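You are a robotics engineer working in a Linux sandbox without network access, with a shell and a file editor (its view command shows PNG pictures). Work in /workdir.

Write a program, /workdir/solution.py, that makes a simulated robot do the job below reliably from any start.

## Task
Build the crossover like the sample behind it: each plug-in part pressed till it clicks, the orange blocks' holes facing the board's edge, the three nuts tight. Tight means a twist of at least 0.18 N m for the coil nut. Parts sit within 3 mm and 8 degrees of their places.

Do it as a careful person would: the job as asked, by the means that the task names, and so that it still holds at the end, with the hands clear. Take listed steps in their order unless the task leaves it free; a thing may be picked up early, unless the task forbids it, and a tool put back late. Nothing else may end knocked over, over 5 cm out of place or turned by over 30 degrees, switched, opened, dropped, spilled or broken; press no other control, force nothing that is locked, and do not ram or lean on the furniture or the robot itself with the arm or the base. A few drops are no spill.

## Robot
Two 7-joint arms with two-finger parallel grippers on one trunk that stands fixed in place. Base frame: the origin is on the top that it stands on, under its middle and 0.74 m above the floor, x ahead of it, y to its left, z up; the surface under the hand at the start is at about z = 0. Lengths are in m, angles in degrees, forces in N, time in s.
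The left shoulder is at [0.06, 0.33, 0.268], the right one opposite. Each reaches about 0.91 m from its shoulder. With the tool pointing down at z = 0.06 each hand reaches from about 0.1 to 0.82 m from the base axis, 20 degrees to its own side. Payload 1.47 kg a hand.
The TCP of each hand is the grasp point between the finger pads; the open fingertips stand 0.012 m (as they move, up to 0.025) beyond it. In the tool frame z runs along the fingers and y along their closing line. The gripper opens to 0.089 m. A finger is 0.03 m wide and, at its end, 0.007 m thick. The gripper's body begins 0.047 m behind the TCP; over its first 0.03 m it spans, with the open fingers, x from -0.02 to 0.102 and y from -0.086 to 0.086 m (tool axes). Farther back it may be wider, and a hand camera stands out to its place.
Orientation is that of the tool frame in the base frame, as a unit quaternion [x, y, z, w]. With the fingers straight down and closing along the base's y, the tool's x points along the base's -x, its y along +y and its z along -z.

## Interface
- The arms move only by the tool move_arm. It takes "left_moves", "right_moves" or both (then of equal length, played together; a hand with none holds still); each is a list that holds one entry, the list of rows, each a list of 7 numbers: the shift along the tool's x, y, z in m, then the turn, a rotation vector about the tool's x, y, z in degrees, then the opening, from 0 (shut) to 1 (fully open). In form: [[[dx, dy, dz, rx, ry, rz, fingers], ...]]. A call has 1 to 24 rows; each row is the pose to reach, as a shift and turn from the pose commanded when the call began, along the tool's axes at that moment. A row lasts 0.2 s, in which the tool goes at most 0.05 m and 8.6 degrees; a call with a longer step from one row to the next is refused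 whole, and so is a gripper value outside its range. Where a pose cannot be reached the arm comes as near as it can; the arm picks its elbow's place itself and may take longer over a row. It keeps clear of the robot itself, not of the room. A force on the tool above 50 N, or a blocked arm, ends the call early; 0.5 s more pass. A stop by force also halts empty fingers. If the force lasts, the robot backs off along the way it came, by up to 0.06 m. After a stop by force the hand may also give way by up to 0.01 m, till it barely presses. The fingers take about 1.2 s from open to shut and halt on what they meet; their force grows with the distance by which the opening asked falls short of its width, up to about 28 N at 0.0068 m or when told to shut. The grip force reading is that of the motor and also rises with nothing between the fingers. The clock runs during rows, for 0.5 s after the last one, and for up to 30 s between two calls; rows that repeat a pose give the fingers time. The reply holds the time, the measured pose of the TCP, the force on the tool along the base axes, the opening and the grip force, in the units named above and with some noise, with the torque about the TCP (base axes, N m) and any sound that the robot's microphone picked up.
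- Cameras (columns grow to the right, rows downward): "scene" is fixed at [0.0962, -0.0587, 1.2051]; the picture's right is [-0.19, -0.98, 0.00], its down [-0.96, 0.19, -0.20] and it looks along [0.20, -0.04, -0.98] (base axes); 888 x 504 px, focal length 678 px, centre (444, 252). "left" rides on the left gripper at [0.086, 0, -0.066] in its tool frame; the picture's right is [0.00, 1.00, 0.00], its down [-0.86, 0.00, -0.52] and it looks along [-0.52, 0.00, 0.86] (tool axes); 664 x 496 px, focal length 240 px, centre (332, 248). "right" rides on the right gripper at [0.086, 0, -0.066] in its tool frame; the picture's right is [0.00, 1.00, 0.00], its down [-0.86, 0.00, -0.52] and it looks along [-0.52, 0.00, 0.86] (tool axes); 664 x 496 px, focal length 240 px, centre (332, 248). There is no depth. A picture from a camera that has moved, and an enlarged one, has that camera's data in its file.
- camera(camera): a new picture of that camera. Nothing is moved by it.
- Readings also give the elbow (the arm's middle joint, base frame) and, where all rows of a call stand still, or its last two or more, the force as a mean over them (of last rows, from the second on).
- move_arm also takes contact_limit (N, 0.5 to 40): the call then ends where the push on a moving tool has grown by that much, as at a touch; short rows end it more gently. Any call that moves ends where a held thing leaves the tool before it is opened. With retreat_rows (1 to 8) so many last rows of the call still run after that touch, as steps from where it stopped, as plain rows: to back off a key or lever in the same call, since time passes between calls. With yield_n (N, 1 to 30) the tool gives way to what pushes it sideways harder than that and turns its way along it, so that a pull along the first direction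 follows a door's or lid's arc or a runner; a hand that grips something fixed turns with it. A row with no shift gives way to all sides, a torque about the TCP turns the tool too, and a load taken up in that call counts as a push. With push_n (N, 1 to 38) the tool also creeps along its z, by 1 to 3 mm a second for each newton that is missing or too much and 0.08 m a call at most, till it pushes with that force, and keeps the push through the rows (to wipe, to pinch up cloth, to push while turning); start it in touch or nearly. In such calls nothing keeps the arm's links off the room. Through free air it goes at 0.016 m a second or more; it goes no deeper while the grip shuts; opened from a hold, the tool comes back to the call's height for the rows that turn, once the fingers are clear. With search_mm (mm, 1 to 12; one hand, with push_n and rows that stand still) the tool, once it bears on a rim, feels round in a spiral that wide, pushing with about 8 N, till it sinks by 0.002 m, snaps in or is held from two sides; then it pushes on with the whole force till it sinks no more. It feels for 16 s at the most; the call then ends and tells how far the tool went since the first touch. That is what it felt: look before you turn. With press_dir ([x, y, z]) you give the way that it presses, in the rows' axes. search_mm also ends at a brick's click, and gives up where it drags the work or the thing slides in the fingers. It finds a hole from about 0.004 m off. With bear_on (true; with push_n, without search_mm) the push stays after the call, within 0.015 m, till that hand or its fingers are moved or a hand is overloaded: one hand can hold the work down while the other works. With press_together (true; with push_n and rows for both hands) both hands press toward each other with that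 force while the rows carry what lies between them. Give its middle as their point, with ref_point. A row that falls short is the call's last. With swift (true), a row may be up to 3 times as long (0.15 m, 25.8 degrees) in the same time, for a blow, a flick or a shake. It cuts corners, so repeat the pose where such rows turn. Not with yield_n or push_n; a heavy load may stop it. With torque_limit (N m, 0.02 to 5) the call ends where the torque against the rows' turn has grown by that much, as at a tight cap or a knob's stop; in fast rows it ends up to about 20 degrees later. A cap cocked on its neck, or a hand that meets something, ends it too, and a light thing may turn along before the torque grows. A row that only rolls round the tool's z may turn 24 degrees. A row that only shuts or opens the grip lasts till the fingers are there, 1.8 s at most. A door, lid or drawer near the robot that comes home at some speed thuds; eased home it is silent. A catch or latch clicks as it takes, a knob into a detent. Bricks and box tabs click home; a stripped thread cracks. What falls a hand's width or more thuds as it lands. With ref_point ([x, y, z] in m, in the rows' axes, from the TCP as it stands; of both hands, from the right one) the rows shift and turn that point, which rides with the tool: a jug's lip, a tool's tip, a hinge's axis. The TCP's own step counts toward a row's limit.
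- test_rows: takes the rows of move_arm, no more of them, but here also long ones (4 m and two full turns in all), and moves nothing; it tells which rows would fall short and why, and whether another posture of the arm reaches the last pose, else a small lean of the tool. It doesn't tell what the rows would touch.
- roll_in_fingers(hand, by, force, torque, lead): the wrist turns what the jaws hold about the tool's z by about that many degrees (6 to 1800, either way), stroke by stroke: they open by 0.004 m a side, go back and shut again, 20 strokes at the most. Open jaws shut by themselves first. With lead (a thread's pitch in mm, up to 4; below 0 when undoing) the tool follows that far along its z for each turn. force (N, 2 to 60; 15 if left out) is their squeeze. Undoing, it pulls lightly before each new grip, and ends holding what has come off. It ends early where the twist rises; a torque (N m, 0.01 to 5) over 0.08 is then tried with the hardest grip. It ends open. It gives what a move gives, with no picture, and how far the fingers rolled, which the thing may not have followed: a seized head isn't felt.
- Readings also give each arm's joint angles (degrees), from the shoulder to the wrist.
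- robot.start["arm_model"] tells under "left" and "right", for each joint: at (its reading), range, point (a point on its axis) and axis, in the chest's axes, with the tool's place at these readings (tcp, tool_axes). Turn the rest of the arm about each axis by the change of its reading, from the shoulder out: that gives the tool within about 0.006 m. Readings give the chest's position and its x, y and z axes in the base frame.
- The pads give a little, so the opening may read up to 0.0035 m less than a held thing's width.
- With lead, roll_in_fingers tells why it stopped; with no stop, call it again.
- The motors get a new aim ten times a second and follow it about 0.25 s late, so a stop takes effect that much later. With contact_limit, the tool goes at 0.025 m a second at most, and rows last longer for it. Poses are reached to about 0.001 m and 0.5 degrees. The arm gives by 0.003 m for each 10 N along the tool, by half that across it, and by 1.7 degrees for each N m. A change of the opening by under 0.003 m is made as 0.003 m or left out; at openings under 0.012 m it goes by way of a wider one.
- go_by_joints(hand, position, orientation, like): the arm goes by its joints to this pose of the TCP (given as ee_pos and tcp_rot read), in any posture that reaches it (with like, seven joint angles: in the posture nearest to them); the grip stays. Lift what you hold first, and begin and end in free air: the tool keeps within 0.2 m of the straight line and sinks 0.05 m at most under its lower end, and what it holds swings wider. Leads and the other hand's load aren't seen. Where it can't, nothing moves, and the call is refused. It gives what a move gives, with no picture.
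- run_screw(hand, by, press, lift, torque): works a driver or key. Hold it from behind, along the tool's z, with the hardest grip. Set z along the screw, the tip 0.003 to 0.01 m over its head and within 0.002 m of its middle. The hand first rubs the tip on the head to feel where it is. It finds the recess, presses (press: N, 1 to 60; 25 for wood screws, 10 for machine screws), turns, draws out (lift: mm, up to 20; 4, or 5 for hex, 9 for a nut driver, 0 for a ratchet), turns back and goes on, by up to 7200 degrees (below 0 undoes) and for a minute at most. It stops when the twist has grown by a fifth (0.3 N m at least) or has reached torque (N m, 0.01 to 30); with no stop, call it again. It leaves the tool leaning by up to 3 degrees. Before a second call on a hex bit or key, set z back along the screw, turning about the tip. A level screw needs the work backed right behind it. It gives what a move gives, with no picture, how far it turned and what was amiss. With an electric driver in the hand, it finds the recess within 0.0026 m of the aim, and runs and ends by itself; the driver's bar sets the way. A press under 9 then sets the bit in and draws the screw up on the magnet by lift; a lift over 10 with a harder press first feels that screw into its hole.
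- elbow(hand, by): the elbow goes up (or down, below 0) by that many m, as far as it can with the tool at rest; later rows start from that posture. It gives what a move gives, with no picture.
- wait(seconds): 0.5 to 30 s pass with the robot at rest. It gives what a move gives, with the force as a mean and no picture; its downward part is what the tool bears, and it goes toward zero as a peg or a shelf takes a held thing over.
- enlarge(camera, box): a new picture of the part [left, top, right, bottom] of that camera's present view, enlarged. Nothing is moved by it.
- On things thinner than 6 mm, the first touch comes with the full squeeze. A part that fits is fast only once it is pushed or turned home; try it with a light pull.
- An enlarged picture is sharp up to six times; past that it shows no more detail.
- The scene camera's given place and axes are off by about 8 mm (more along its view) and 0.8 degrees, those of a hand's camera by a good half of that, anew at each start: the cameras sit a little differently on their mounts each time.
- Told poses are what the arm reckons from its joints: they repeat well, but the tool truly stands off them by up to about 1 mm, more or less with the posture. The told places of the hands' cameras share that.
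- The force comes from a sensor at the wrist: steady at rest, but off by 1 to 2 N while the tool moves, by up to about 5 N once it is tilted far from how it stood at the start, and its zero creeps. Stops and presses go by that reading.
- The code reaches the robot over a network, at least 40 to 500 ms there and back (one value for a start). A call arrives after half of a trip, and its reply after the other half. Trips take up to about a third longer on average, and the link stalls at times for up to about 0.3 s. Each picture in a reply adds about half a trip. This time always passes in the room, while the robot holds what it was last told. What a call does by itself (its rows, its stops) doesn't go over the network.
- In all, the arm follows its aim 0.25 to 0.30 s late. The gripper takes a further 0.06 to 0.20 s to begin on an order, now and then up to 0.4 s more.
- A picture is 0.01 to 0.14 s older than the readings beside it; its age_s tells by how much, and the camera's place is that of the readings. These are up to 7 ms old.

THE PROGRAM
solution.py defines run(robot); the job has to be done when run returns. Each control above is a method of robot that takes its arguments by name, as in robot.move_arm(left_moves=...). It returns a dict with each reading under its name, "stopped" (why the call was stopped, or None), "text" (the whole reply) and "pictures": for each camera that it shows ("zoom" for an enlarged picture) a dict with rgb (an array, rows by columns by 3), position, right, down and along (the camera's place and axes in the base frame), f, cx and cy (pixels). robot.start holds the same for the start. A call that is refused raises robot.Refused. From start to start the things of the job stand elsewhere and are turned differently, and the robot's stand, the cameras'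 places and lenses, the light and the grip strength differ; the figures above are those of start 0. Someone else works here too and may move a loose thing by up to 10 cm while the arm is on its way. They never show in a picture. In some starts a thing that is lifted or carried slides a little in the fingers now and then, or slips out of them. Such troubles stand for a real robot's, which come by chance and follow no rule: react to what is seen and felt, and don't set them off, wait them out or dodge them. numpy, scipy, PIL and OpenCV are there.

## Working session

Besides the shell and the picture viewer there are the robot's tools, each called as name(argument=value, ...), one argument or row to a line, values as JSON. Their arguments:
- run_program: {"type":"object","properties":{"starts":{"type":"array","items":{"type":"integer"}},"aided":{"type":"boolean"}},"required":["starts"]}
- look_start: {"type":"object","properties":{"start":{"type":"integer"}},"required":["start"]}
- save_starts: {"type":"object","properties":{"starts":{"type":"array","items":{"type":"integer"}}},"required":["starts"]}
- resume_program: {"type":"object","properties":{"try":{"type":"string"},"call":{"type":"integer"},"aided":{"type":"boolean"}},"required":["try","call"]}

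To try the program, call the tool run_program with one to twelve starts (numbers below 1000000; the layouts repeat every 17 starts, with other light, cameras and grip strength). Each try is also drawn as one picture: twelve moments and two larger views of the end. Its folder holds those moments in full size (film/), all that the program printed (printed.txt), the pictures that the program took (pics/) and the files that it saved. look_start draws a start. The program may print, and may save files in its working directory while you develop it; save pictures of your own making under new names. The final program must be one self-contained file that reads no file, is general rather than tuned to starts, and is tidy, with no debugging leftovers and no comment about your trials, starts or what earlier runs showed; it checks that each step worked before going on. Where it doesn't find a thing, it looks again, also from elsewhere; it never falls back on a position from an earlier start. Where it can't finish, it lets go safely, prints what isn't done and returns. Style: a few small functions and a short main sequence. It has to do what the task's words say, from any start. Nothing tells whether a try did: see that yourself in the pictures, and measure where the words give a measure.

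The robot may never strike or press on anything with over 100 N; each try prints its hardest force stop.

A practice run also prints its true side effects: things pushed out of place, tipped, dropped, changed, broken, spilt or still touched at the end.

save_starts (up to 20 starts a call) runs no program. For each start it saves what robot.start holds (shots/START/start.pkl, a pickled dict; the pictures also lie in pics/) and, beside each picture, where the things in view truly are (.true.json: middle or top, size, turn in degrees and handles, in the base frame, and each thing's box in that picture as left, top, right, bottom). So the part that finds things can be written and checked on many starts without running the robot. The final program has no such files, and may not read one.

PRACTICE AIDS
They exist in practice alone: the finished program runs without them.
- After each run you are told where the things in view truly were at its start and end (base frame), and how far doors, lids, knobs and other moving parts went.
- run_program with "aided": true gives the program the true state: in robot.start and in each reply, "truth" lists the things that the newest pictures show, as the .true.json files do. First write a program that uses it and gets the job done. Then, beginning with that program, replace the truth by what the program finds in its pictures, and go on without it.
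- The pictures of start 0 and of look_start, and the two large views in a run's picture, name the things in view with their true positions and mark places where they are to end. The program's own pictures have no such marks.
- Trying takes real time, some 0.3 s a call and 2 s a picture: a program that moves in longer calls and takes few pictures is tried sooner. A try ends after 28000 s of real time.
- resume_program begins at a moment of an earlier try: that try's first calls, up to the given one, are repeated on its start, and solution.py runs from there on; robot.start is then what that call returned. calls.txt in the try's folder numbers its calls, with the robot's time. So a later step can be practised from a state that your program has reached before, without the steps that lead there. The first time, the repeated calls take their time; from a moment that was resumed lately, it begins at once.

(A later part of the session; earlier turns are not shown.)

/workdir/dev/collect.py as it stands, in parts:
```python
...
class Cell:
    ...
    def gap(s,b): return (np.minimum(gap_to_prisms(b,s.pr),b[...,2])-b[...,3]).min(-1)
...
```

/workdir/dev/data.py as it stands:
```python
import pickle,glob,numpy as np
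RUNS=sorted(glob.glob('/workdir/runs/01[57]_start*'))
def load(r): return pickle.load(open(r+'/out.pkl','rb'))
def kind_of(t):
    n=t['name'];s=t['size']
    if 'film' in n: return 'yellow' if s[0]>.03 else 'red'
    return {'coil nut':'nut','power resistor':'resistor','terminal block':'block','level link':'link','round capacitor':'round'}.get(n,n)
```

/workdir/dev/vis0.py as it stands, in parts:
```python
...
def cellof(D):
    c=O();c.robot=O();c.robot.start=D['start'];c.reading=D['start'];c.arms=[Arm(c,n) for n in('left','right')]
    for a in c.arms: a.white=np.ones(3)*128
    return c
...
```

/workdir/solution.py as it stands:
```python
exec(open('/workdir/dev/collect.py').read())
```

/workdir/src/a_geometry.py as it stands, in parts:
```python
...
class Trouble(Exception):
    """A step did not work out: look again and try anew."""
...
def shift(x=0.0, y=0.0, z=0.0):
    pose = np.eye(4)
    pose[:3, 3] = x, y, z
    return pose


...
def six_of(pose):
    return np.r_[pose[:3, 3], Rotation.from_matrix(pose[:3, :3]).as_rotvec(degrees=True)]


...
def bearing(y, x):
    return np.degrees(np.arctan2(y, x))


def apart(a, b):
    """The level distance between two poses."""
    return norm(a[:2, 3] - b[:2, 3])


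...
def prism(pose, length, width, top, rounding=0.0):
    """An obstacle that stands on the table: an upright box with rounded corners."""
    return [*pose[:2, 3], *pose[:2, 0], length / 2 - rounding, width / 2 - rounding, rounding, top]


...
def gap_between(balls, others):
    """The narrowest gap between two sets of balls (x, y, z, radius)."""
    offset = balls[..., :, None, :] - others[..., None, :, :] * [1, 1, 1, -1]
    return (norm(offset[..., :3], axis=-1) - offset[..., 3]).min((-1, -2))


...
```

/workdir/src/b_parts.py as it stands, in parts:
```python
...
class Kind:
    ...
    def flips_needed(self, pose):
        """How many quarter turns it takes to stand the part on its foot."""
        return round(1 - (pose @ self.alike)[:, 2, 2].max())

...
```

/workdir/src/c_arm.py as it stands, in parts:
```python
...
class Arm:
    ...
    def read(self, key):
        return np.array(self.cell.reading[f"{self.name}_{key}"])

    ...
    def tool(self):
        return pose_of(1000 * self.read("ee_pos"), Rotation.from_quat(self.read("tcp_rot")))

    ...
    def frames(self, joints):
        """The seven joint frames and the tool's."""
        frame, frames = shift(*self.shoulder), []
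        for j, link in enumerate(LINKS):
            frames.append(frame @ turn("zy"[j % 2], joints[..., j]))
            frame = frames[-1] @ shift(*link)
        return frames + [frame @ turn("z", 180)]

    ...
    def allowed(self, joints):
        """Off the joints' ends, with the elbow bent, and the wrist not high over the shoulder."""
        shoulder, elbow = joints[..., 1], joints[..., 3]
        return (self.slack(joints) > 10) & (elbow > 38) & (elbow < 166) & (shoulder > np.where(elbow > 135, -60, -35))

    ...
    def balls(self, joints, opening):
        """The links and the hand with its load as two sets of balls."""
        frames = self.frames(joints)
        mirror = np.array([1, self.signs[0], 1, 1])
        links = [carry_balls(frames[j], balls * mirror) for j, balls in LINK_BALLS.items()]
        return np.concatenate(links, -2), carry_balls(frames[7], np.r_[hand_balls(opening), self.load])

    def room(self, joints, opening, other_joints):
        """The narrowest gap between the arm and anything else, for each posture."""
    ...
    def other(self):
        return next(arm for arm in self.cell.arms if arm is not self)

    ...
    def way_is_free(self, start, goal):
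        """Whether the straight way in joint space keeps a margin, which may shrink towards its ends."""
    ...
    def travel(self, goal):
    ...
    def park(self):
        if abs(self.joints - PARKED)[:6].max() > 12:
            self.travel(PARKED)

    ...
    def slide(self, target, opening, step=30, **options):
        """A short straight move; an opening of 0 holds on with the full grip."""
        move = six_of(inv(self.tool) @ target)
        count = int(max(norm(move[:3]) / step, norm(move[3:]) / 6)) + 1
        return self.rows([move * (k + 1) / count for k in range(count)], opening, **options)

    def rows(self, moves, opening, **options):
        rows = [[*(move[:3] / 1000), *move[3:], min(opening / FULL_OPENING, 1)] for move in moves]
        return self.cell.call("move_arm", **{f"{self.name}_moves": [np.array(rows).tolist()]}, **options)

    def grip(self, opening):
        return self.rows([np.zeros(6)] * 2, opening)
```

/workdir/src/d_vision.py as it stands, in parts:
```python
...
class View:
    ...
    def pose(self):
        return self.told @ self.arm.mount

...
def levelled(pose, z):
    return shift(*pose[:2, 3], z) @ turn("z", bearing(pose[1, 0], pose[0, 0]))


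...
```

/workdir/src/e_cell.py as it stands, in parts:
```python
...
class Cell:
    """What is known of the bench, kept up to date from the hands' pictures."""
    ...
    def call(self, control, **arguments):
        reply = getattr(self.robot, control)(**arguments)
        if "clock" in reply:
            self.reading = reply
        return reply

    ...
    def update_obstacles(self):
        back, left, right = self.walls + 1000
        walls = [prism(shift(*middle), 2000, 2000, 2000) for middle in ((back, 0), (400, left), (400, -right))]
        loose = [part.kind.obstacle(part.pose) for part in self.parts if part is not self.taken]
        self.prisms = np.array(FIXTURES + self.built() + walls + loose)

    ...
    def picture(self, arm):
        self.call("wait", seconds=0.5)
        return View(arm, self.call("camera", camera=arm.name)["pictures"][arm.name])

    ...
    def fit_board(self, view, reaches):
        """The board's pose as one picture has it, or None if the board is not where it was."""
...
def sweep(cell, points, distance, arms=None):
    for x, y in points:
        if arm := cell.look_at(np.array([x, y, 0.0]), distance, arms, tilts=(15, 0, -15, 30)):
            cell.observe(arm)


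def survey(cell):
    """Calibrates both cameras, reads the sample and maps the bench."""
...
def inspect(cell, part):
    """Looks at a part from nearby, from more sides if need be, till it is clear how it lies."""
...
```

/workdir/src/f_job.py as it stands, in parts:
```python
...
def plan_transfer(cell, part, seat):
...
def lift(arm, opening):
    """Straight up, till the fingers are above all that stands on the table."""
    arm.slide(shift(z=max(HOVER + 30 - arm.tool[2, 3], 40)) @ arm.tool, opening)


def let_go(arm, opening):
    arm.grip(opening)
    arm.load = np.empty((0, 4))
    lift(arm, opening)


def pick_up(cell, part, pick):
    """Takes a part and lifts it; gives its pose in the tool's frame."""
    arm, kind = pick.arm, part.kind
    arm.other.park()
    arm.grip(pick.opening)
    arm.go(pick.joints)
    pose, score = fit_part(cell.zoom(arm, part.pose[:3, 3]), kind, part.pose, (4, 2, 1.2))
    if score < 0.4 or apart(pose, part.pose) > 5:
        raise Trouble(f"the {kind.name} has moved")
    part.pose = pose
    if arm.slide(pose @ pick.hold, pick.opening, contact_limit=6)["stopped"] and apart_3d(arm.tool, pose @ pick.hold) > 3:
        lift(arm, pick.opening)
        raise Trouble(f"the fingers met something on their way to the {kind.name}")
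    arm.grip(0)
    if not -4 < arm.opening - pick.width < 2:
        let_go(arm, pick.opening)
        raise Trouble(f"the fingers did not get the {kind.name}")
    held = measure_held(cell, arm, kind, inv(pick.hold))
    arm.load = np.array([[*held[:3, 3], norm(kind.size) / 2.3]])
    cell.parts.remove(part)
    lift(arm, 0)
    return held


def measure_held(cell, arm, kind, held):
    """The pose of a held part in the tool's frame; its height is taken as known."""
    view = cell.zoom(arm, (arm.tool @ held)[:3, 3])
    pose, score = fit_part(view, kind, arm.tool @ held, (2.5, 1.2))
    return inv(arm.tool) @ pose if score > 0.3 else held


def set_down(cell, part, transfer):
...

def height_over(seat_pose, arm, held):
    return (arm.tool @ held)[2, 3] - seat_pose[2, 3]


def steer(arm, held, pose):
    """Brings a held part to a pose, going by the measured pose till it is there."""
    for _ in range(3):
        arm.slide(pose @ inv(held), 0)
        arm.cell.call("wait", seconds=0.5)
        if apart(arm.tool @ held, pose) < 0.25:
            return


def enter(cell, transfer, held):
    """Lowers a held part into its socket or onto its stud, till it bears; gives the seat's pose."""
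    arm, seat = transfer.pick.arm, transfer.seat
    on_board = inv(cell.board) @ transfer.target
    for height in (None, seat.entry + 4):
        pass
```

```bash
cd /workdir; python - <<'E'
s=open('src/f_job.py').read()
s=s.replace('''    if arm.slide(pose @ pick.hold, pick.opening, contact_limit=6)["stopped"] and apart_3d(arm.tool, pose @ pick.hold) > 3:
''','''    arm.slide(pose @ pick.hold, pick.opening, contact_limit=6)
    if arm.tool[2, 3] > (pose @ pick.hold)[2, 3] + 3:
''')
s=s[:s.index('def height_over')]+'''def steer(arm, held, pose):
    """Brings a held part to a pose, going by the measured pose till it is there."""
    for _ in range(3):
        arm.slide(pose @ inv(held), 0)
        arm.cell.call("wait", seconds=0.5)
        if apart(arm.tool @ held, pose) < 0.25:
            return


def locate_seat(cell, arm, on_board, reaches):
    """The pose of a seat, from a picture of the board round it."""
    board = cell.fit_board(cell.picture(arm), reaches)
    if board is None:
        cell.board_moved = True
        raise Trouble("the board has moved")
    return levelled(board @ on_board, (board @ on_board)[2, 3])


def enter(cell, transfer, held):
    """Lowers a held part into its socket or onto its stud till it bears; gives how far above its seat that is."""
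    arm, seat = transfer.pick.arm, transfer.seat
    on_board = inv(cell.board) @ transfer.target
    arm.go(transfer.joints)
    target = locate_seat(cell, arm, on_board, (8, 4, 2, 1.2))
    held = measure_held(cell, arm, seat.kind, held)
    arm.slide(shift(z=seat.entry + 5) @ target @ inv(held), 0, contact_limit=8)
    for attempt in range(3):
        target = locate_seat(cell, arm, on_board, (2.5, 1.2))
        steer(arm, held, shift(z=seat.entry + 4) @ target)
        arm.slide(shift(z=-2) @ target @ inv(held), 0, step=2, contact_limit=4)
        height = (arm.tool @ held)[2, 3] - target[2, 3]
        if height < seat.entry - 2.3:
            return height
        held = inv(arm.tool) @ shift(z=seat.entry - height) @ arm.tool @ held
        arm.slide(shift(z=5) @ arm.tool, 0)
        held = measure_held(cell, arm, seat.kind, held)
    lift(arm, 0)
    raise Trouble(f"the {seat.kind.name} does not go into its place")


def press(arm, opening=0):
    """Pushes down ever harder; tells whether it clicked."""
    for force in (14, 23, 32):
        if "snap" in arm.slide(shift(z=-4 - force / 3) @ arm.tool, opening, step=1.5, contact_limit=force)["text"]:
            return True
    return False


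def free_roll(arm):
    """How far the wrist is free to roll back and ahead."""
    rolls = np.arange(0, 151, 10)
    reach = []
    for way in (-1, 1):
        joints = arm.joints + np.outer(way * rolls, np.eye(7)[6])
        links, hand = arm.balls(joints, 40)
        free = (arm.cell.gap(hand[:, -len(BODY_BALLS):]) > 6) & (abs(joints[:, 6]) < 163)
        free &= gap_between(hand, links[:, :-WRIST_BALLS]) > 12
        reach.append(rolls[np.r_[free[1:], False].argmin()])
    return reach


def tighten(arm):
    """Runs a nut down its stud, stroke by stroke, till it is tight; gives the degrees that it turned."""
    turned = 0
    while turned < 3600:
        back, ahead = free_roll(arm)
        if turned or ahead < 30:
            back = min(back, 150 - ahead)
            arm.grip(NUT.size[0] + 10)
            arm.rows([np.eye(6)[5] * roll for roll in np.linspace(0, -back, back // 23 + 2)[1:]], NUT.size[0] + 10)
            ahead += back
        if ahead < 30:
            break
        reply = arm.cell.call("roll_in_fingers", hand=arm.name, by=int(ahead), force=15, torque=NUT_TORQUE, lead=THREAD_PITCH)
        turned += ahead
        if "rose to the torque" in reply["text"]:
            return turned
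        if "on nothing" in reply["text"]:
            break
    return None


def fit(cell, transfer, held):
    """Puts a held part into its place and makes it fast."""
    arm, seat, opening = transfer.pick.arm, transfer.seat, transfer.pick.width + 7
    height = enter(cell, transfer, held)
    seat.filled = True
    if seat.kind is NUT:
        arm.load = np.empty((0, 4))
        seat.done = tighten(arm) is not None
    elif seat.kind in COILS:
        seat.done = height < 2.5
    else:
        seat.done = press(arm)
    let_go(arm, max(opening, arm.opening))
    cell.update_obstacles()


# ---------------------------------------------------------------- the job

NUT_TORQUE = 0.25


def find_part(cell, kind):
    """The handiest loose part of a kind; looks over the bench again if none is known."""
    for x, y in product((330, 150, 520), (0, 250, -250, 500, -500, 700, -700)):
        if parts := [part for part in cell.parts if part.kind is kind]:
            return min(parts, key=lambda part: (part.tries, apart(part.pose, cell.active.tool)))
        sweep(cell, [(x, y)], 300)
    raise Trouble(f"found no {kind.name}")


def fill(cell, seat):
    """Brings a part to a seat, turning it upright or handing it on by way of the table where need be."""
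    part = find_part(cell, seat.kind)
    try:
        for _ in range(6):
            inspect(cell, part)
            cell.taken = part
            cell.update_obstacles()
            transfer = plan_transfer(cell, part, seat)
            held = pick_up(cell, part, transfer.pick)
            if transfer.seat:
                return fit(cell, transfer, held)
            set_down(cell, part, transfer)
        raise Trouble(f"the {part.kind.name} does not come to stand right")
    finally:
        part.tries += 1
        cell.taken = None
        cell.update_obstacles()


def urgency(cell, seat):
    stage = 2 if seat.kind is NUT else seat.kind in COILS
    nearest = min((apart(part.pose, cell.active.tool) for part in cell.parts if part.kind is seat.kind), default=2000)
    return stage + seat.tries // 3, seat.tries, nearest


def assemble(cell):
    while seats := [seat for seat in cell.seats if not seat.filled and seat.tries < 8 and (not seat.needs or seat.needs.done)]:
        seat = min(seats, key=lambda seat: urgency(cell, seat))
        try:
            fill(cell, seat)
        except Trouble:
            seat.tries += 1
            recover(cell)


def recover(cell):
    for arm in cell.arms:
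        if len(arm.load):
            raise RuntimeError("holding")


def run(robot):
    cell = Cell(robot)
    survey(cell)
    assemble(cell)
    for arm in cell.arms:
        arm.park()
    for seat in cell.seats:
        if not seat.done:
            print(f"Not done: the {seat.kind.name}")
'''
open('src/f_job.py','w').write(s)
E
cat > dev/hooks.py <<'E'


# ================= dev hooks
import time as _time, pickle as _pickle, traceback as _tb, sys as _sys
np.set_printoptions(precision=1, suppress=True, linewidth=200)
_LOG = open('log.txt', 'a'); _T0 = _time.time(); _S = dict(n=0, clock=0, truth=[], cell=None, hand='left', pics=[])
def log(*a): print(f"[{_S['n']} {_S['clock']:.0f}s {_time.time()-_T0:.0f}r]", *a, file=_LOG, flush=True)
def _call(self, control, **k):
    _S['cell'] = self
    try: r = _oldcall(self, control, **k)
    except Exception as e:
        log('REFUSED', control, str(e)[:150], {a: np.round(b, 2).tolist() for a, b in k.items() if a in ('like', 'position')}); raise
    _S['n'] += 1; _S['clock'] = r.get('clock', _S['clock'])
    if r.get('truth'): _S['truth'] = r['truth']
    extra = [l[:170] for l in r['text'].split('\n') if l and not l.startswith(('left_', 'right_', 'chest', 'clock')) and 'joints allow' not in l] if control not in ('camera', 'enlarge') else []
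    h = k.get('hand') or ('left' if 'left_moves' in k else 'right' if 'right_moves' in k else None)
    if control == 'go_by_joints':
        dev = np.array(r[h + '_joint angles']) - k['like']
        if abs(dev).max() > 25: extra.append(f'DEVIATES {np.round(k["like"])} {dev.round()}')
    if extra and h: log('   .', control, h, k.get('contact_limit', ''), np.array(r[h + '_ee_pos']) * 1e3, 'F', r[h + '_contact_force'], 'w%.1f' % (1e3 * r[h + '_grip_width']), 'j7 %.0f' % r[h + '_joint angles'][6], [e.replace('the force on the tool changed by as much as was asked; the commanded pose now lies on the row\'s line, as far along as the tool got', 'touch') for e in extra])
    return r
_oldcall = Cell.call; Cell.call = _call
_oldinit = Trouble.__init__
def _tinit(self, *a): _oldinit(self, *a); log('TROUBLE', *a)
Trouble.__init__ = _tinit
def _true(p):
    T = [t for t in _S['truth'] if norm(np.array(t['centre']) * 1e3 - p) < 25 and 'board' not in t['name']]
    return [(t['name'][:9], np.array(t['centre']) * 1e3 - p, t['yaw'], t['tilt']) for t in T]
def _desc(pose): return f"{pose[:3,3]} x{bearing(pose[1,0],pose[0,0]):.1f} top{np.round(pose[:3,2],1)}"
def _wrap(name, after=None, before=None):
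    f = globals()[name]
    def g(*a, **k):
        if before: before(*a, **k)
        t = _time.process_time(); r = f(*a, **k); _S['dt'] = _time.process_time() - t
        if after: after(r, *a, **k)
        return r
    globals()[name] = g
_wrap('calibrate', lambda r, arm, s: log('calibrate', arm.name, len(s), six_of(arm.mount), None if r is None else _desc(r)))
_wrap('survey', lambda r, c: log('survey', len(c.parts), sorted((p.kind.name.split()[0], int(p.pose[0, 3]), int(p.pose[1, 3])) for p in c.parts), [s[0] for s, _ in c.sample_sightings], 'walls', c.walls))
_wrap('fill', None, lambda c, s: log('== fill', s.kind.name, s.pose[:2, 3], 'try', s.tries))
_wrap('inspect', lambda r, c, p: log('inspected', _desc(p.pose), 'flips', p.kind.flips_needed(p.pose), _true(p.pose[:3, 3])))
_wrap('likely_poses', lambda r, *a: log('  likely', np.round(sorted([e for e, p in r])[::-1][:4], 1)))
def _tr(r, c, p, s):
    t = p.pose @ r.pick.hold
    log('plan %.1fs' % _S['dt'], r.pick.arm.name, 'FIT' if r.seat else 'FLIP' if r.pick.flip else 'SHIFT', 'tilt %.0f' % np.degrees(np.arccos(min(1, -t[2, 2]))), 'w %.0f/%.0f' % (r.pick.width, r.pick.opening), 'to', r.target[:2, 3], 'q', r.pick.joints.round())
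_wrap('plan_transfer', _tr)
def _mh(r, c, arm, kind, held): log('  held d', six_of(r @ inv(held) @ shift(*held[:3,3]))[[0, 1, 2, 5]] - [*held[:3,3],0], 'score %.2f' % _S['score'], 'w %.1f' % arm.opening, _true((arm.tool @ r)[:3, 3]))
_wrap('measure_held', _mh)
_wrap('fit_edges', lambda r, *a: _S.update(score=r[1]))
_wrap('locate_seat', lambda r, *a: log('  seat', _desc(r), 'score %.2f' % _S['score']))
_wrap('enter', lambda r, *a: log('  entered', r))
_wrap('press', lambda r, *a: log('  pressed', r))
_wrap('tighten', lambda r, *a: log('  tightened', r))
_run = run
def run(robot):
    try: _run(robot)
    except BaseException:
        log(_tb.format_exc()); print(_tb.format_exc()[-300:])
    c = _S['cell']; log('END', [(s.kind.name, s.filled, s.tries) for s in c.seats if not s.done])
E
cat > dev/build.py <<'E'
import sys,glob
# build.py [final | extra python lines ...]
code=''.join(open(f).read().rstrip('\n')+'\n\n\n' for f in sorted(glob.glob('/workdir/src/*.py'))).rstrip('\n')+'\n'
open('/workdir/dev/main.py','w').write(code)
if sys.argv[1:2]!=['final']: code+=open('/workdir/dev/hooks.py').read()+'\n'+'\n'.join(open(a).read() if a.endswith('.py') else a for a in sys.argv[1:])+'\n'
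compile(code,'s','exec');open('/workdir/solution.py','w').write(code);print(len(open('/workdir/dev/main.py').readlines()),'lines')
E
cat > dev/nonuts.py <<'E'
_ms=make_seats
def make_seats(s): return [x for x in _ms(s) if x.kind is not NUT]
E
python dev/build.py; python -m pyflakes dev/main.py 2>&1 | head
```

```text
1320 lines
python3.13: No module named pyflakes
```

```bash
cd /workdir; wc -l src/*; python dev/build.py dev/nonuts.py
```

```text
   94 src/a_geometry.py
  113 src/b_parts.py
  214 src/c_arm.py
  329 src/d_vision.py
  227 src/e_cell.py
  342 src/f_job.py
 1319 total
1320 lines
```

run_program(
  starts=[17],
  aided=true,
)

```text
start 17: the program ran to its end; ended at 520 s after 321 calls; force stops 0; side effects: xo resistor is still touched; picture: runs/018_start17/film.png
truly, at the start (base frame, m): crossover board middle [0.253, -0.121, 0.026], turned -89.0 degrees; large coil middle [0.107, -0.129, 0.016], turned -177.0 degrees; medium coil middle [0.178, 0.098, 0.014], turned 33.0 degrees; small coil middle [0.165, 0.265, 0.011], turned 178.0 degrees; coil nut middle [0.372, 0.061, 0.009], turned -75.0 degrees; coil nut middle [0.272, 0.158, 0.009], turned -109.0 degrees; coil nut middle [0.401, 0.27, 0.009], turned -167.0 degrees; round capacitor middle [0.339, -0.521, 0.013], turned 37.0 degrees; film capacitor middle [0.371, -0.349, 0.009], turned 159.0 degrees; film capacitor middle [0.423, -0.497, 0.007], turned -168.0 degrees; power resistor middle [0.153, -0.379, 0.006], turned -31.0 degrees; power resistor middle [0.429, 0.182, 0.006], turned -16.0 degrees; terminal block middle [0.107, -0.243, 0.011], turned -88.0 degrees; terminal block middle [0.278, -0.323, 0.011], turned -101.0 degrees; terminal block middle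 [0.295, -0.366, 0.008], turned -167.0 degrees; level link middle [0.349, -0.585, 0.007], turned -33.0 degrees
truly, at the end (base frame, m): crossover board middle [0.253, -0.121, 0.026], turned -89.0 degrees; large coil middle [0.107, -0.129, 0.016], turned -177.0 degrees; medium coil middle [0.178, 0.098, 0.014], turned 33.0 degrees; small coil middle [0.165, 0.265, 0.011], turned 178.0 degrees; coil nut middle [0.372, 0.061, 0.009], turned -75.0 degrees; coil nut middle [0.272, 0.158, 0.009], turned -109.0 degrees; coil nut middle [0.401, 0.27, 0.009], turned -167.0 degrees; round capacitor middle [0.053, -0.438, 0.013], turned -17.0 degrees; round capacitor middle [0.339, -0.521, 0.013], turned 37.0 degrees; film capacitor middle [0.241, -0.11, 0.025], turned 91.0 degrees; film capacitor middle [0.423, -0.497, 0.007], turned -168.0 degrees; power resistor middle [0.166, -0.478, 0.006], turned -11.0 degrees; power resistor middle [0.393, -0.138, 0.664], turned 47.0 degrees; terminal block middle [0.107, -0.243, 0.011], turned -88.0 degrees; terminal block middle [0.183, -0.104, 0.021], turned -90.0 degrees; terminal block middle [0.295, -0.366, 0.008], turned -167.0 degrees
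   try: _run(robot)
         ~~~~^^^^^^^
  File "solution.py", line 1315, in run
    assemble(cell)
    ~~~~~~~~^^^^^^
  File "solution.py", line 1303, in assemble
    recover(cell)
    ~~~~~~~^^^^^^
  File "solution.py", line 1309, in recover
    raise RuntimeError("holding")
RuntimeError: holding
```

```bash
cd /workdir; cut -c1-330 runs/018_start17/log.txt | head -90
```

```text
[1 1s 2r] TROUBLE found no free way for the arm
[1 1s 2r] TROUBLE found no free way for the arm
[1 1s 3r] TROUBLE found no free way for the arm
[21 35s 27r] calibrate left 4 [ -0.3  -3.7 -12.5   0.1  -0.1  -0. ] [ 254.2 -121.3    9.6] x-88.7 top[0. 0. 1.]
[56 103s 74r] calibrate right 4 [ 2.6 -0.1  6.8 -0.4  0.1  0. ] [ 253.1 -120.4    9.6] x-89.3 top[0. 0. 1.]
[68 121s 87r] survey 17 [('coil', 276, 169), ('coil', 373, 68), ('coil', 404, 269), ('large', 98, -127), ('level', 347, -584), ('medium', 180, 81), ('power', 153, -378), ('power', 428, 181), ('red', 423, -496), ('round', 52, -437), ('round', 338, -521), ('small', 168, 264), ('terminal', 105, -247), ('terminal', 113, -244), ('ter
[68 121s 87r] == fill yellow film capacitor [-12. -12.] try 0
[73 128s 92r]   likely [10.8  8.8]
[73 128s 92r] inspected [ 371.4 -347.9    9. ] x159.2 top[0.4 0.9 0. ] flips 1 [('film capa', array([-0.4, -1.1, -0. ]), 159.0, 90)]
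[73 128s 93r] plan 0.7s right SHIFT tilt 0 w 38/54 to [ 400. -220.] q [ -2. -17.  -1. 159.  -1.  37. -72.]
[81 142s 100r]   held d [ 0.8 -0.6 -0.   0.6] score 0.74 w 38.1 [('film capa', array([ 0. , -1. , -0.1]), 159.0, 90)]
[91 160s 115r]   likely [10.9  8.9]
[91 160s 115r] inspected [ 399.  -219.6    9. ] x114.2 top[-0.9 -0.4 -0. ] flips 1 [('film capa', array([-0. , -0.4, -0. ]), -66.0, 90)]
[91 160s 115r] plan 0.2s left FLIP tilt 60 w 38/54 to [ 400. -200.] q [ -70.   55.  -12.   71.   68.   87. -129.]
[102 181s 126r]   held d [-0.4 -0.  -0.6 -0.1] score 0.56 w 38.1 [('film capa', array([-0.7, -0. ,  0.7]), -66.0, 90)]
[112 200s 142r]   likely [10.4  8.9]
[112 200s 142r] inspected [ 400.9 -200.5   15.5] x115.5 top[0. 0. 1.] flips 0 [('film capa', array([-0.9,  0.5,  0.5]), 115.0, 0)]
[112 200s 142r] plan 0.1s left FIT tilt 0 w 38/54 to [ 241.  -108.6] q [-55.  39.  -3.  84.   2.  57.  96.]
[120 213s 151r]   held d [ 0.1  0.6  0.  -0.2] score 0.65 w 38.1 [('film capa', array([ 0.1, -0.2,  0.6]), 115.0, 0)]
[124 218s 157r]   seat [ 241.9 -109.6   24.6] x91.3 top[0. 0. 1.] score 0.80
[126 220s 160r]   held d [ 0.3 -0.4 -0.  -0.5] score 0.67 w 38.1 [('film capa', array([ 0.6, -0.6,  0.5]), 90.0, 0)]
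[129 225s 166r]   seat [ 241.7 -109.6   24.8] x91.3 top[0. 0. 1.] score 0.80
[134 231s 171r]    . move_arm left 4 [ 241.7 -109.9   47.1] F [-1.1, -0.1, -0.7] w38.1 j7 -109 ['stopped in row 5 (left hand): touch']
[137 234s 174r]   held d [ 0.5 -0.7 -0.  -0.1] score 0.68 w 38.1 [('film capa', array([ 1.3,  0.3, -1. ]), 90.0, 0)]
[139 235s 176r]   seat [ 241.8 -109.6   24.8] x91.3 top[0. 0. 1.] score 0.79
[142 240s 179r]    . move_arm left 4 [ 242.9 -109.3   48.4] F [-1.1, -0.3, -0.1] w38.1 j7 -109 ['stopped in row 4 (left hand): touch']
[145 242s 181r]   held d [-0.9  0.5 -0.   0.3] score 0.58 w 38.1 [('film capa', array([ 0.3,  0. , -0. ]), 90.0, 0)]
[147 244s 183r]   seat [ 241.6 -109.8   24.8] x91.3 top[0. 0. 1.] score 0.79
[154 253s 189r]    . move_arm left 4 [ 241.7 -109.8   43.7] F [-1.1, -0.1, 0.0] w38.1 j7 -108 ['stopped in row 6 (left hand): touch']
[154 253s 189r]   entered 1.2959226315437746
[155 255s 190r]    . move_arm left 14 [ 241.6 -109.4   43.7] F [-1.1, -0.9, 0.1] w38.1 j7 -108 ['stopped in row 6 (left hand): touch']
[156 258s 192r]    . move_arm left 23 [ 241.4 -109.6   42.5] F [-1.1, -2.6, -3.0] w38.1 j7 -108 ['heard: snap', 'stopped in row 8 (left hand): touch']
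[156 258s 192r]   pressed True
[158 260s 194r] == fill terminal block [-122.  -70.] try 0
[163 269s 202r]   likely [11.4  9.4  7.5  6. ]
[163 269s 202r] inspected [ 108. -242.   11.] x-87.8 top[0. 0. 1.] flips 0 [('terminal ', array([-1., -1.,  0.]), -88.0, 0)]
[163 269s 203r] plan 0.5s right SHIFT tilt 20 w 24/40 to [260.  80.] q [116. -39. -65. 162. 157. -51.  75.]
[168 283s 209r] REFUSED go_by_joints it found no way there; nothing moved {'position': [0.11, -0.24, 0.1], 'like': [116.16, -38.67, -65.24, 162.16, 156.91, -50.75, 75.0]}
[169 284s 209r] REFUSED go_by_joints it found no way there; nothing moved {'position': [0.11, -0.24, 0.1], 'like': [116.16, -38.67, -65.24, 162.16, 156.91, -50.75, 75.0]}
[170 286s 210r] REFUSED go_by_joints it found no way there; nothing moved {'position': [0.11, -0.24, 0.1], 'like': [116.16, -38.67, -65.24, 162.16, 156.91, -50.75, 75.0]}
[171 287s 211r] REFUSED go_by_joints it found no way there; nothing moved {'position': [0.11, -0.24, 0.1], 'like': [116.16, -38.67, -65.24, 162.16, 156.91, -50.75, 75.0]}
[171 287s 211r] TROUBLE the arm refused every way
[171 287s 211r] == fill terminal block [-70. -70.] try 0
[180 302s 222r]   likely [11.5  9.5  7.5  6.2]
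[180 302s 222r] inspected [ 108.1 -242.3   11. ] x-87.9 top[0. 0. 1.] flips 0 [('terminal ', array([-1.1, -0.7,  0. ]), -88.0, 0)]
[180 302s 224r] plan 0.7s right SHIFT tilt 20 w 24/40 to [260.  80.] q [116. -39. -65. 162. 157. -51.  75.]
[185 315s 230r] REFUSED go_by_joints it found no way there; nothing moved {'position': [0.11, -0.24, 0.1], 'like': [116.04, -38.69, -65.23, 162.18, 156.88, -50.77, 75.0]}
[186 316s 231r] REFUSED go_by_joints it found no way there; nothing moved {'position': [0.11, -0.24, 0.1], 'like': [116.04, -38.69, -65.23, 162.18, 156.88, -50.77, 75.0]}
[187 318s 232r] REFUSED go_by_joints it found no way there; nothing moved {'position': [0.11, -0.24, 0.1], 'like': [116.04, -38.69, -65.23, 162.18, 156.88, -50.77, 75.0]}
[188 319s 232r] REFUSED go_by_joints it found no way there; nothing moved {'position': [0.11, -0.24, 0.1], 'like': [116.04, -38.69, -65.23, 162.18, 156.88, -50.77, 75.0]}
[188 319s 232r] TROUBLE the arm refused every way
[188 319s 232r] == fill terminal block [-18. -70.] try 0
[197 334s 245r]   likely [11.8  9.8  7.8  5.8]
[197 334s 245r] inspected [ 279.5 -322.9   11. ] x-100.8 top[0. 0. 1.] flips 0 [('terminal ', array([-1.5, -0.1,  0. ]), -101.0, 0)]
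[197 334s 245r] plan 0.2s left FIT tilt 0 w 16/32 to [ 183.5 -105.1] q [-72.  53.   2.  59.  -1.  68.  30.]
[205 349s 255r]   held d [ 0.2 -1.1  0.  -1.2] score 0.77 w 15.9 [('terminal ', array([-0.4,  0.1,  0.3]), -100.0, 0)]
[209 354s 261r]   seat [ 184.3 -104.4   20.3] x-88.8 top[0. 0. 1.] score 0.81
[211 356s 264r]   held d [ 0.6  0.  -0.  -0.7] score 0.74 w 15.9 [('terminal ', array([-1.2,  1. ,  0.3]), -89.0, 0)]
[214 361s 269r]   seat [ 184.1 -104.5   20.4] x-88.8 top[0. 0. 1.] score 0.77
[221 370s 278r]    . move_arm left 4 [ 183.4 -104.    47.8] F [-1.3, -1.1, -1.7] w15.9 j7 -17 ['stopped in row 5 (left hand): touch']
[224 372s 280r]   held d [ 0.9  0.2  0.  -0. ] score 0.76 w 15.9 [('terminal ', array([-1. ,  1.7, -0.9]), -90.0, 0)]
[226 374s 283r]   seat [ 184.2 -104.6   20.5] x-88.8 top[0. 0. 1.] score 0.78
[233 383s 290r]    . move_arm left 4 [ 183.3 -103.9   48.2] F [-1.0, -0.9, -0.3] w15.9 j7 -17 ['stopped in row 5 (left hand): touch']
[236 385s 294r]   held d [-0.5  0.2 -0.   0.5] score 0.77 w 15.9 [('terminal ', array([-0.7,  0.9, -0.3]), -90.0, 0)]
[238 387s 296r]   seat [ 184.1 -104.5   20.5] x-88.8 top[0. 0. 1.] score 0.77
[245 396s 304r]    . move_arm left 4 [ 183.2 -104.    44.5] F [-1.0, -1.6, -1.7] w15.9 j7 -17 ['stopped in row 6 (left hand): touch']
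[245 396s 304r]   entered 2.2646514198638528
[246 398s 306r]    . move_arm left 14 [ 183.3 -104.    44.3] F [-0.9, -2.4, -0.7] w15.9 j7 -16 ['stopped in row 6 (left hand): touch']
[247 401s 308r]    . move_arm left 23 [ 183.2 -104.3   43.2] F [-1.1, -1.6, -0.6] w15.9 j7 -16 ['heard: snap', 'stopped in row 8 (left hand): touch']
[247 401s 308r]   pressed True
[249 404s 310r] == fill power resistor [112.  10.] try 0
[251 409s 313r] REFUSED go_by_joints it found no way there; nothing moved {'position': [0.57, -0.48, 0.6], 'like': [16.32, -26.93, -34.03, 115.63, 74.9, 32.65, -52.5]}
[251 409s 313r] REFUSED go_by_joints it found no way there; nothing moved {'position': [0.57, -0.49, 0.6], 'like': [13.19, -24.58, -35.12, 113.26, 76.21, 39.75, -53.57]}
[252 417s 318r]    . go_by_joints right  [ 514.1 -353.8  620.1] F [0.2, 0.7, 0.2] w40.0 j7 -169 ['DEVIATES [  8. -24. -23.  99.  43.  68. -31.] [ 130.  -18.  -28.  -72.   78. -162. -139.]']
[259 427s 328r]   likely [9.  7.1 6.7 4.8]
[259 427s 328r] inspected [ 153.4 -379.3    6. ] x149.2 top[-0.5 -0.9 -0. ] flips 1 [('power res', array([-0.4,  0.3, -0. ]), -31.0, 90)]
[259 427s 328r] plan 0.4s right SHIFT tilt 20 w 19/35 to [ 200. -380.] q [  61.  -35.  -75.  158.  150.  -57. -132.]
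[267 442s 336r] TROUBLE the fingers did not get the power resistor
[267 442s 336r] == fill power resistor [112. -28.] try 0
[275 456s 344r]   likely [10.4  8.6]
[275 456s 344r] inspected [429.4 181.9   6. ] x165.1 top[-0.3 -1.  -0. ] flips 1 [('power res', array([-0.4,  0.1, -0. ]), -16.0, 90)]
[275 456s 345r] plan 0.5s left SHIFT tilt 0 w 48/64 to [400. 160.] q [ 56.  -1. -78. 143.  -1.  38.  84.]
[277 462s 347r]    . go_by_joints left  [430.1 181.5  90.1] F [-1.1, -0.5, -1.1] w63.6 j7 -83 ['DEVIATES [-56.  -1.  78. 143.   1.  38. -84.] [ 27.   1. -27.  -0.  -1.   0.   1.]']
[283 470s 352r]   held d [ 0.3 -0.5  0.  -0.6] score 0.77 w 48.1 [('power res', array([-0.5,  0.2, -0.1]), -15.0, 90)]
[293 487s 365r]   likely [10.8  8.8]
[293 487s 365r] inspected [401.3 159.4   6. ] x120.5 top[-0.9 -0.5 -0. ] flips 1 [('power res', array([-1.3,  0.6, -0. ]), -60.0, 90)]
[293 487s 366r] plan 0.4s left FLIP tilt 60 w 48/64 to [400. 160.] q [ -68.   35.   -2.  137. -104.  -63.    9.]
[304 509s 378r]   held d [-0.1 -0.  -0.2  0.1] score 0.52 w 48.1 [('power res', array([-0.4,  0.2, -0.3]), -60.0, 90)]
[307 516s 384r] REFUSED go_by_joints it found no way there; nothing moved {'position': [0.47, -0.15, 0.54], 'like': [37.82, -2.04, 20.9, 107.12, 65.27, -9.86, -24.66]}
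[307 516s 386r] REFUSED go_by_joints it found no way there; nothing moved {'position': [0.5, -0.12, 0.4], 'like': [42.78, 0.62, -1.95, 107.83, 51.0, 33.45, 3.8]}
```

```bash
cd /workdir; cat > dev/exp_gbj.py <<'E'
def run(robot):
    cell=Cell(robot);rng=np.random.default_rng(int(abs(robot.start['left_ee_pos'][0]*1e4+robot.start['right_ee_pos'][1]*1e5)));out=[]
    cell.prisms=np.vstack([cell.prisms,prism(shift(300),900,3000,90)])
    for a in cell.arms:
        try: a.park()
        except Trouble: pass
    t0=_time.time()
    for a in cell.arms:
        t0=_time.time()
        while _time.time()-t0<200:
            q=a.joints;s=rng.choice([8,20,45,70])
            g=q+s*rng.normal(size=7)*[.7,.5,.7,.5,1,1,1]+0.15*(np.array([0,0,0,110,0,50,0])-q)
            if not a.allowed(g) or a.room(g[None],89,a.other.joints)<15 or not a.way_is_free(q,g): continue
            path=a.frames(np.linspace(q,g,15))[7][:,:3,3];dev=norm(path-np.linspace(path[0],path[-1],15),axis=1).max();sag=min(path[0,2],path[-1,2])-path[:,2].min()
            if dev>150 or sag>35: continue
            tool=a.frames(g)[7];c0=cell.reading['clock']
            try:
                r=cell.call("go_by_joints", hand=a.name, position=(tool[:3, 3] / 1000).tolist(),orientation=Rotation.from_matrix(tool[:3, :3]).as_quat().tolist(),like=(g * a.signs).tolist())
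                out.append((a.name,q,g,a.joints,dev,sag,r['clock']-c0,r['stopped'],a.other.joints))
            except robot.Refused as e: out.append((a.name,q,g,None,dev,sag,0,str(e),a.other.joints))
            _pickle.dump(out,open('gbj.pkl','wb'))
            if not a.allowed(a.joints):
                try: a.travel(PARKED)
                except Trouble: break
        try: a.park()
        except Trouble: pass
E
python dev/build.py dev/exp_gbj.py
```

```text
1320 lines
```

run_program(
  starts=[17,18,19,23],
  aided=true,
)

```text
start 17: the program ran to its end; ended at 635 s after 342 calls; force stops 0; side effects: none; picture: runs/019_start17/film.png
truly, at the start (base frame, m): crossover board middle [0.253, -0.121, 0.026], turned -89.0 degrees; large coil middle [0.107, -0.129, 0.016], turned -177.0 degrees; medium coil middle [0.178, 0.098, 0.014], turned 33.0 degrees; small coil middle [0.165, 0.265, 0.011], turned 178.0 degrees; coil nut middle [0.372, 0.061, 0.009], turned -75.0 degrees; coil nut middle [0.272, 0.158, 0.009], turned -109.0 degrees; coil nut middle [0.401, 0.27, 0.009], turned -167.0 degrees; round capacitor middle [0.339, -0.521, 0.013], turned 37.0 degrees; film capacitor middle [0.371, -0.349, 0.009], turned 159.0 degrees; film capacitor middle [0.423, -0.497, 0.007], turned -168.0 degrees; power resistor middle [0.153, -0.379, 0.006], turned -31.0 degrees; power resistor middle [0.429, 0.182, 0.006], turned -16.0 degrees; terminal block middle [0.107, -0.243, 0.011], turned -88.0 degrees; terminal block middle [0.278, -0.323, 0.011], turned -101.0 degrees; terminal block middle [0.295, -0.366, 0.008], turned -167.0 degrees; level link middle [0.349, -0.585, 0.007], turned -33.0 degrees
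truly, at the end (base frame, m): crossover board middle [0.253, -0.121, 0.026], turned -89.0 degrees; large coil middle [0.107, -0.129, 0.016], turned -177.0 degrees; medium coil middle [0.178, 0.098, 0.014], turned 33.0 degrees; small coil middle [0.165, 0.265, 0.011], turned 178.0 degrees; coil nut middle [0.372, 0.061, 0.009], turned -75.0 degrees; coil nut middle [0.272, 0.158, 0.009], turned -109.0 degrees; coil nut middle [0.401, 0.27, 0.009], turned -167.0 degrees; film capacitor middle [0.371, -0.349, 0.009], turned 159.0 degrees; film capacitor middle [0.423, -0.497, 0.007], turned -168.0 degrees; power resistor middle [0.153, -0.379, 0.006], turned -31.0 degrees; power resistor middle [0.429, 0.182, 0.006], turned -16.0 degrees; terminal block middle [0.107, -0.243, 0.011], turned -88.0 degrees; terminal block middle [0.278, -0.323, 0.011], turned -101.0 degrees; terminal block middle [0.295, -0.366, 0.008], turned -167.0 degrees; sample crossover middle [0.549, -0.1, 0.082], turned -77.0 degrees

start 18: the program ran to its end; ended at 404 s after 225 calls; force stops 0; side effects: none; picture: runs/019_start18/film.png
truly, at the start (base frame, m): crossover board middle [0.3, -0.1, 0.026], turned -90.0 degrees; large coil middle [0.136, 0.165, 0.016], turned -169.0 degrees; medium coil middle [0.461, -0.064, 0.014], turned -72.0 degrees; small coil middle [0.141, -0.031, 0.011], turned 171.0 degrees; coil nut middle [0.472, 0.046, 0.009], turned 90.0 degrees; coil nut middle [0.304, 0.097, 0.009], turned -6.0 degrees; coil nut middle [0.349, 0.107, 0.009], turned -78.0 degrees; round capacitor middle [0.298, -0.514, 0.013], turned -31.0 degrees; round capacitor middle [0.334, -0.299, 0.013], turned -10.0 degrees; film capacitor middle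 [0.218, -0.431, 0.009], turned 170.0 degrees; film capacitor middle [0.145, -0.105, 0.007], turned 14.0 degrees; power resistor middle [0.144, -0.449, 0.006], turned -141.0 degrees; power resistor middle [0.494, 0.148, 0.006], turned -172.0 degrees; terminal block middle [0.226, -0.306, 0.011], turned -102.0 degrees; terminal block middle [0.434, -0.338, 0.011], turned -103.0 degrees; terminal block middle [0.271, -0.452, 0.008], turned -76.0 degrees
truly, at the end (base frame, m): crossover board middle [0.3, -0.1, 0.026], turned -90.0 degrees; large coil middle [0.136, 0.165, 0.016], turned -169.0 degrees; medium coil middle [0.461, -0.064, 0.014], turned -72.0 degrees; small coil middle [0.141, -0.031, 0.011], turned 171.0 degrees; coil nut middle [0.472, 0.046, 0.009], turned 90.0 degrees; coil nut middle [0.304, 0.097, 0.009], turned -6.0 degrees; coil nut middle [0.349, 0.107, 0.009], turned -78.0 degrees; round capacitor middle [0.298, -0.514, 0.013], turned -31.0 degrees; round capacitor middle [0.334, -0.299, 0.013], turned -10.0 degrees; film capacitor middle [0.218, -0.431, 0.009], turned 170.0 degrees; film capacitor middle [0.145, -0.105, 0.007], turned 14.0 degrees; power resistor middle [0.144, -0.449, 0.006], turned -141.0 degrees; power resistor middle [0.494, 0.148, 0.006], turned -172.0 degrees; terminal block middle [0.226, -0.306, 0.011], turned -102.0 degrees; terminal block middle [0.434, -0.338, 0.011], turned -103.0 degrees; terminal block middle [0.271, -0.452, 0.008], turned -76.0 degrees

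start 19: the program ran to its end; ended at 804 s after 426 calls; force stops 0; side effects: none; picture: runs/019_start19/film.png
truly, at the start (base frame, m): crossover board middle [0.3, -0.2, 0.026], turned -90.0 degrees; large coil middle [0.324, 0.221, 0.016], turned 96.0 degrees; medium coil middle [0.285, 0.05, 0.014], turned 26.0 degrees; small coil middle [0.601, 0.125, 0.011], turned 54.0 degrees; coil nut middle [0.352, -0.002, 0.009], turned -114.0 degrees; coil nut middle [0.406, -0.001, 0.009], turned -15.0 degrees; coil nut middle [0.418, 0.072, 0.009], turned -176.0 degrees; round capacitor middle [0.104, -0.506, 0.013], turned -50.0 degrees; round capacitor middle [0.158, -0.168, 0.013], turned -137.0 degrees; film capacitor middle [0.492, -0.529, 0.009], turned 43.0 degrees; film capacitor middle [0.52, -0.421, 0.007], turned -166.0 degrees; power resistor middle [0.425, -0.456, 0.006], turned -132.0 degrees; power resistor middle [0.153, 0.043, 0.006], turned 146.0 degrees; terminal block middle [0.243, -0.47, 0.008], turned -144.0 degrees; terminal block middle [0.358, -0.409, 0.008], turned -28.0 degrees; terminal block middle [0.272, -0.55, 0.011], turned -42.0 degrees
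truly, at the end (base frame, m): crossover board middle [0.3, -0.2, 0.026], turned -90.0 degrees; large coil middle [0.324, 0.221, 0.016], turned 96.0 degrees; medium coil middle [0.285, 0.05, 0.014], turned 26.0 degrees; small coil middle [0.601, 0.125, 0.011], turned 54.0 degrees; coil nut middle [0.352, -0.002, 0.009], turned -114.0 degrees; coil nut middle [0.406, -0.001, 0.009], turned -15.0 degrees; coil nut middle [0.418, 0.072, 0.009], turned -176.0 degrees; round capacitor middle [0.104, -0.506, 0.013], turned -50.0 degrees; round capacitor middle [0.158, -0.168, 0.013], turned -137.0 degrees; film capacitor middle [0.492, -0.529, 0.009], turned 43.0 degrees; film capacitor middle [0.52, -0.421, 0.007], turned -166.0 degrees; power resistor middle [0.425, -0.456, 0.006], turned -132.0 degrees; power resistor middle [0.153, 0.043, 0.006], turned 146.0 degrees; terminal block middle [0.243, -0.47, 0.008], turned -144.0 degrees; terminal block middle [0.358, -0.409, 0.008], turned -28.0 degrees; terminal block middle [0.272, -0.55, 0.011], turned -42.0 degrees

start 23: the program ran to its end; ended at 802 s after 436 calls; force stops 0; side effects: none; picture: runs/019_start23/film.png
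truly, at the start (base frame, m): crossover board middle [0.263, -0.093, 0.026], turned -170.0 degrees; large coil middle [0.603, 0.138, 0.016], turned 66.0 degrees; medium coil middle [0.332, 0.183, 0.014], turned 165.0 degrees; small coil middle [0.077, 0.206, 0.011], turned 13.0 degrees; coil nut middle [0.328, 0.093, 0.009], turned 51.0 degrees; coil nut middle [0.5, 0.146, 0.009], turned -129.0 degrees; coil nut middle [0.348, 0.271, 0.009], turned -86.0 degrees; round capacitor middle [0.372, -0.251, 0.013], turned 100.0 degrees; round capacitor middle [0.233, -0.253, 0.013], turned -15.0 degrees; film capacitor middle [0.44, -0.302, 0.009], turned -1.0 degrees; film capacitor middle [0.506, -0.384, 0.007], turned 64.0 degrees; power resistor middle [0.372, -0.539, 0.006], turned 15.0 degrees; power resistor middle [0.229, 0.143, 0.006], turned 172.0 degrees; terminal block middle [0.307, -0.262, 0.011], turned -122.0 degrees; terminal block middle [0.406, -0.393, 0.011], turned -114.0 degrees; terminal block middle [0.347, -0.349, 0.008], turned 142.0 degrees
truly, at the end (base frame, m): crossover board middle [0.263, -0.093, 0.026], turned -170.0 degrees; large coil middle [0.603, 0.138, 0.016], turned 66.0 degrees; medium coil middle [0.332, 0.183, 0.014], turned 165.0 degrees; small coil middle [0.077, 0.206, 0.011], turned 13.0 degrees; coil nut middle [0.328, 0.093, 0.009], turned 51.0 degrees; coil nut middle [0.5, 0.146, 0.009], turned -129.0 degrees; coil nut middle [0.348, 0.271, 0.009], turned -86.0 degrees; round capacitor middle [0.372, -0.251, 0.013], turned 100.0 degrees; round capacitor middle [0.233, -0.253, 0.013], turned -15.0 degrees; film capacitor middle [0.44, -0.302, 0.009], turned -1.0 degrees; film capacitor middle [0.506, -0.384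, 0.007], turned 64.0 degrees; power resistor middle [0.372, -0.539, 0.006], turned 15.0 degrees; power resistor middle [0.229, 0.143, 0.006], turned 172.0 degrees; terminal block middle [0.307, -0.262, 0.011], turned -122.0 degrees; terminal block middle [0.406, -0.393, 0.011], turned -114.0 degrees; terminal block middle [0.347, -0.349, 0.008], turned 142.0 degrees
```

```bash
cd /workdir; cat > dev/t22.py <<'E'
exec(open('/workdir/dev/vis0.py').read())
np.set_printoptions(precision=0)
D=sum([pickle.load(open(f,'rb')) for f in glob.glob('/workdir/runs/019_*/gbj.pkl')],[]);c=cellof(load(RUNS[0]))
bad=[];X=[]
for name,q,g,r,dev,sag,dt,st,o in D:
    a=c.arms[name=='right'];b=2 if r is None else int(abs(r-g)[[1,3,4,5,6]].max()>15)
    F=a.frames(np.linspace(q,g,15));t=F[7][:,:3,3];sg=a.signs[0]
    X.append([b,abs(g-q).max(),dev,sag,t[0,2],t[-1,2],t[:,2].max(),*g,F[7][-1,2,2]*100,F[5][:,2,3].max(),F[3][:,2,3].max(),F[5][-1,2,3]])
    if b: bad.append((b,name[0],q.round(),g.round(),t[-1].round(),int(dev),int(sag),None if r is None else (r-g).round()))
X=np.array(X);print(len(X),np.bincount(X[:,0].astype(int)))
for j,n in enumerate('step dev sag z0 z1 zmax q1 q2 q3 q4 q5 q6 q7 toolz wristmax elbowmax wristend'.split()):
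    x=X[:,j+1];e=np.percentile(x,np.linspace(0,100,9));print(n.ljust(9),' '.join('%4.0f:%2d%%'%(e[k],100*(X[(x>=e[k])&(x<=e[k+1]),0]>0).mean()) for k in range(8)))
for b in [b for b in bad if abs(b[2]-b[3]).max()<25][:14]: print(*b)
E
python dev/t22.py
```

```text
1403 [1377   12   14]
step         4: 0%   11: 0%   14: 0%   19: 0%   23: 0%   30: 2%   39: 2%   57: 9%
dev          0: 0%    2: 0%    3: 0%    6: 0%    9: 0%   14: 2%   23: 5%   48: 6%
sag          0: 1%    0: 1%    0: 1%    0: 1%    0: 1%    0: 1%    0: 1%    0: 1%
z0         127: 1%  349: 0%  403: 1%  453: 0%  517: 3%  602: 3%  695: 2%  838: 0%
z1         128: 0%  350: 1%  404: 0%  455: 1%  517: 3%  604: 3%  696: 4%  838: 0%
zmax       143: 0%  388: 1%  443: 0%  502: 2%  566: 3%  650: 4%  757: 1%  892: 0%
q1        -128: 2%  -39: 0%  -25: 0%  -16: 2%   -7: 2%    4: 1%   15: 1%   30: 2%
q2         -60: 2%  -26: 1%  -21: 0%  -17: 0%  -13: 1%   -9: 2%   -5: 2%    1: 4%
q3         -96: 2%  -29: 2%  -16: 0%   -8: 0%   -1: 1%    5: 0%   14: 2%   25: 3%
q4          38: 1%   77: 0%   87: 2%   94: 3%  102: 0%  107: 0%  114: 2%  125: 4%
q5        -163: 3%  -57: 1%  -35: 1%  -20: 2%   -6: 0%    9: 1%   23: 1%   50: 2%
q6         -84: 5%   -4: 1%   21: 2%   38: 1%   56: 0%   75: 2%   92: 0%  111: 1%
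q7        -164: 3%  -56: 2%  -31: 0%  -13: 1%    0: 1%   14: 1%   29: 0%   55: 4%
toolz     -100: 0%  -90: 0%  -79: 0%  -64: 0%  -48: 2%  -28: 2%   -4: 5%   32: 3%
wristmax   331: 1%  539: 1%  590: 2%  625: 1%  663: 2%  701: 1%  745: 2%  796: 1%
elbowmax   488: 3%  556: 0%  560: 1%  563: 1%  564: 1%  565: 2%  565: 0%  566: 3%
wristend   298: 3%  507: 3%  558: 1%  599: 2%  635: 3%  674: 0%  714: 0%  772: 0%
2 r [-15. -10.  59.  87.  27.  49.  13.] [-4. -2. 58. 90. 37. 30. 17.] [400. 214. 603.] 4 0 None
```

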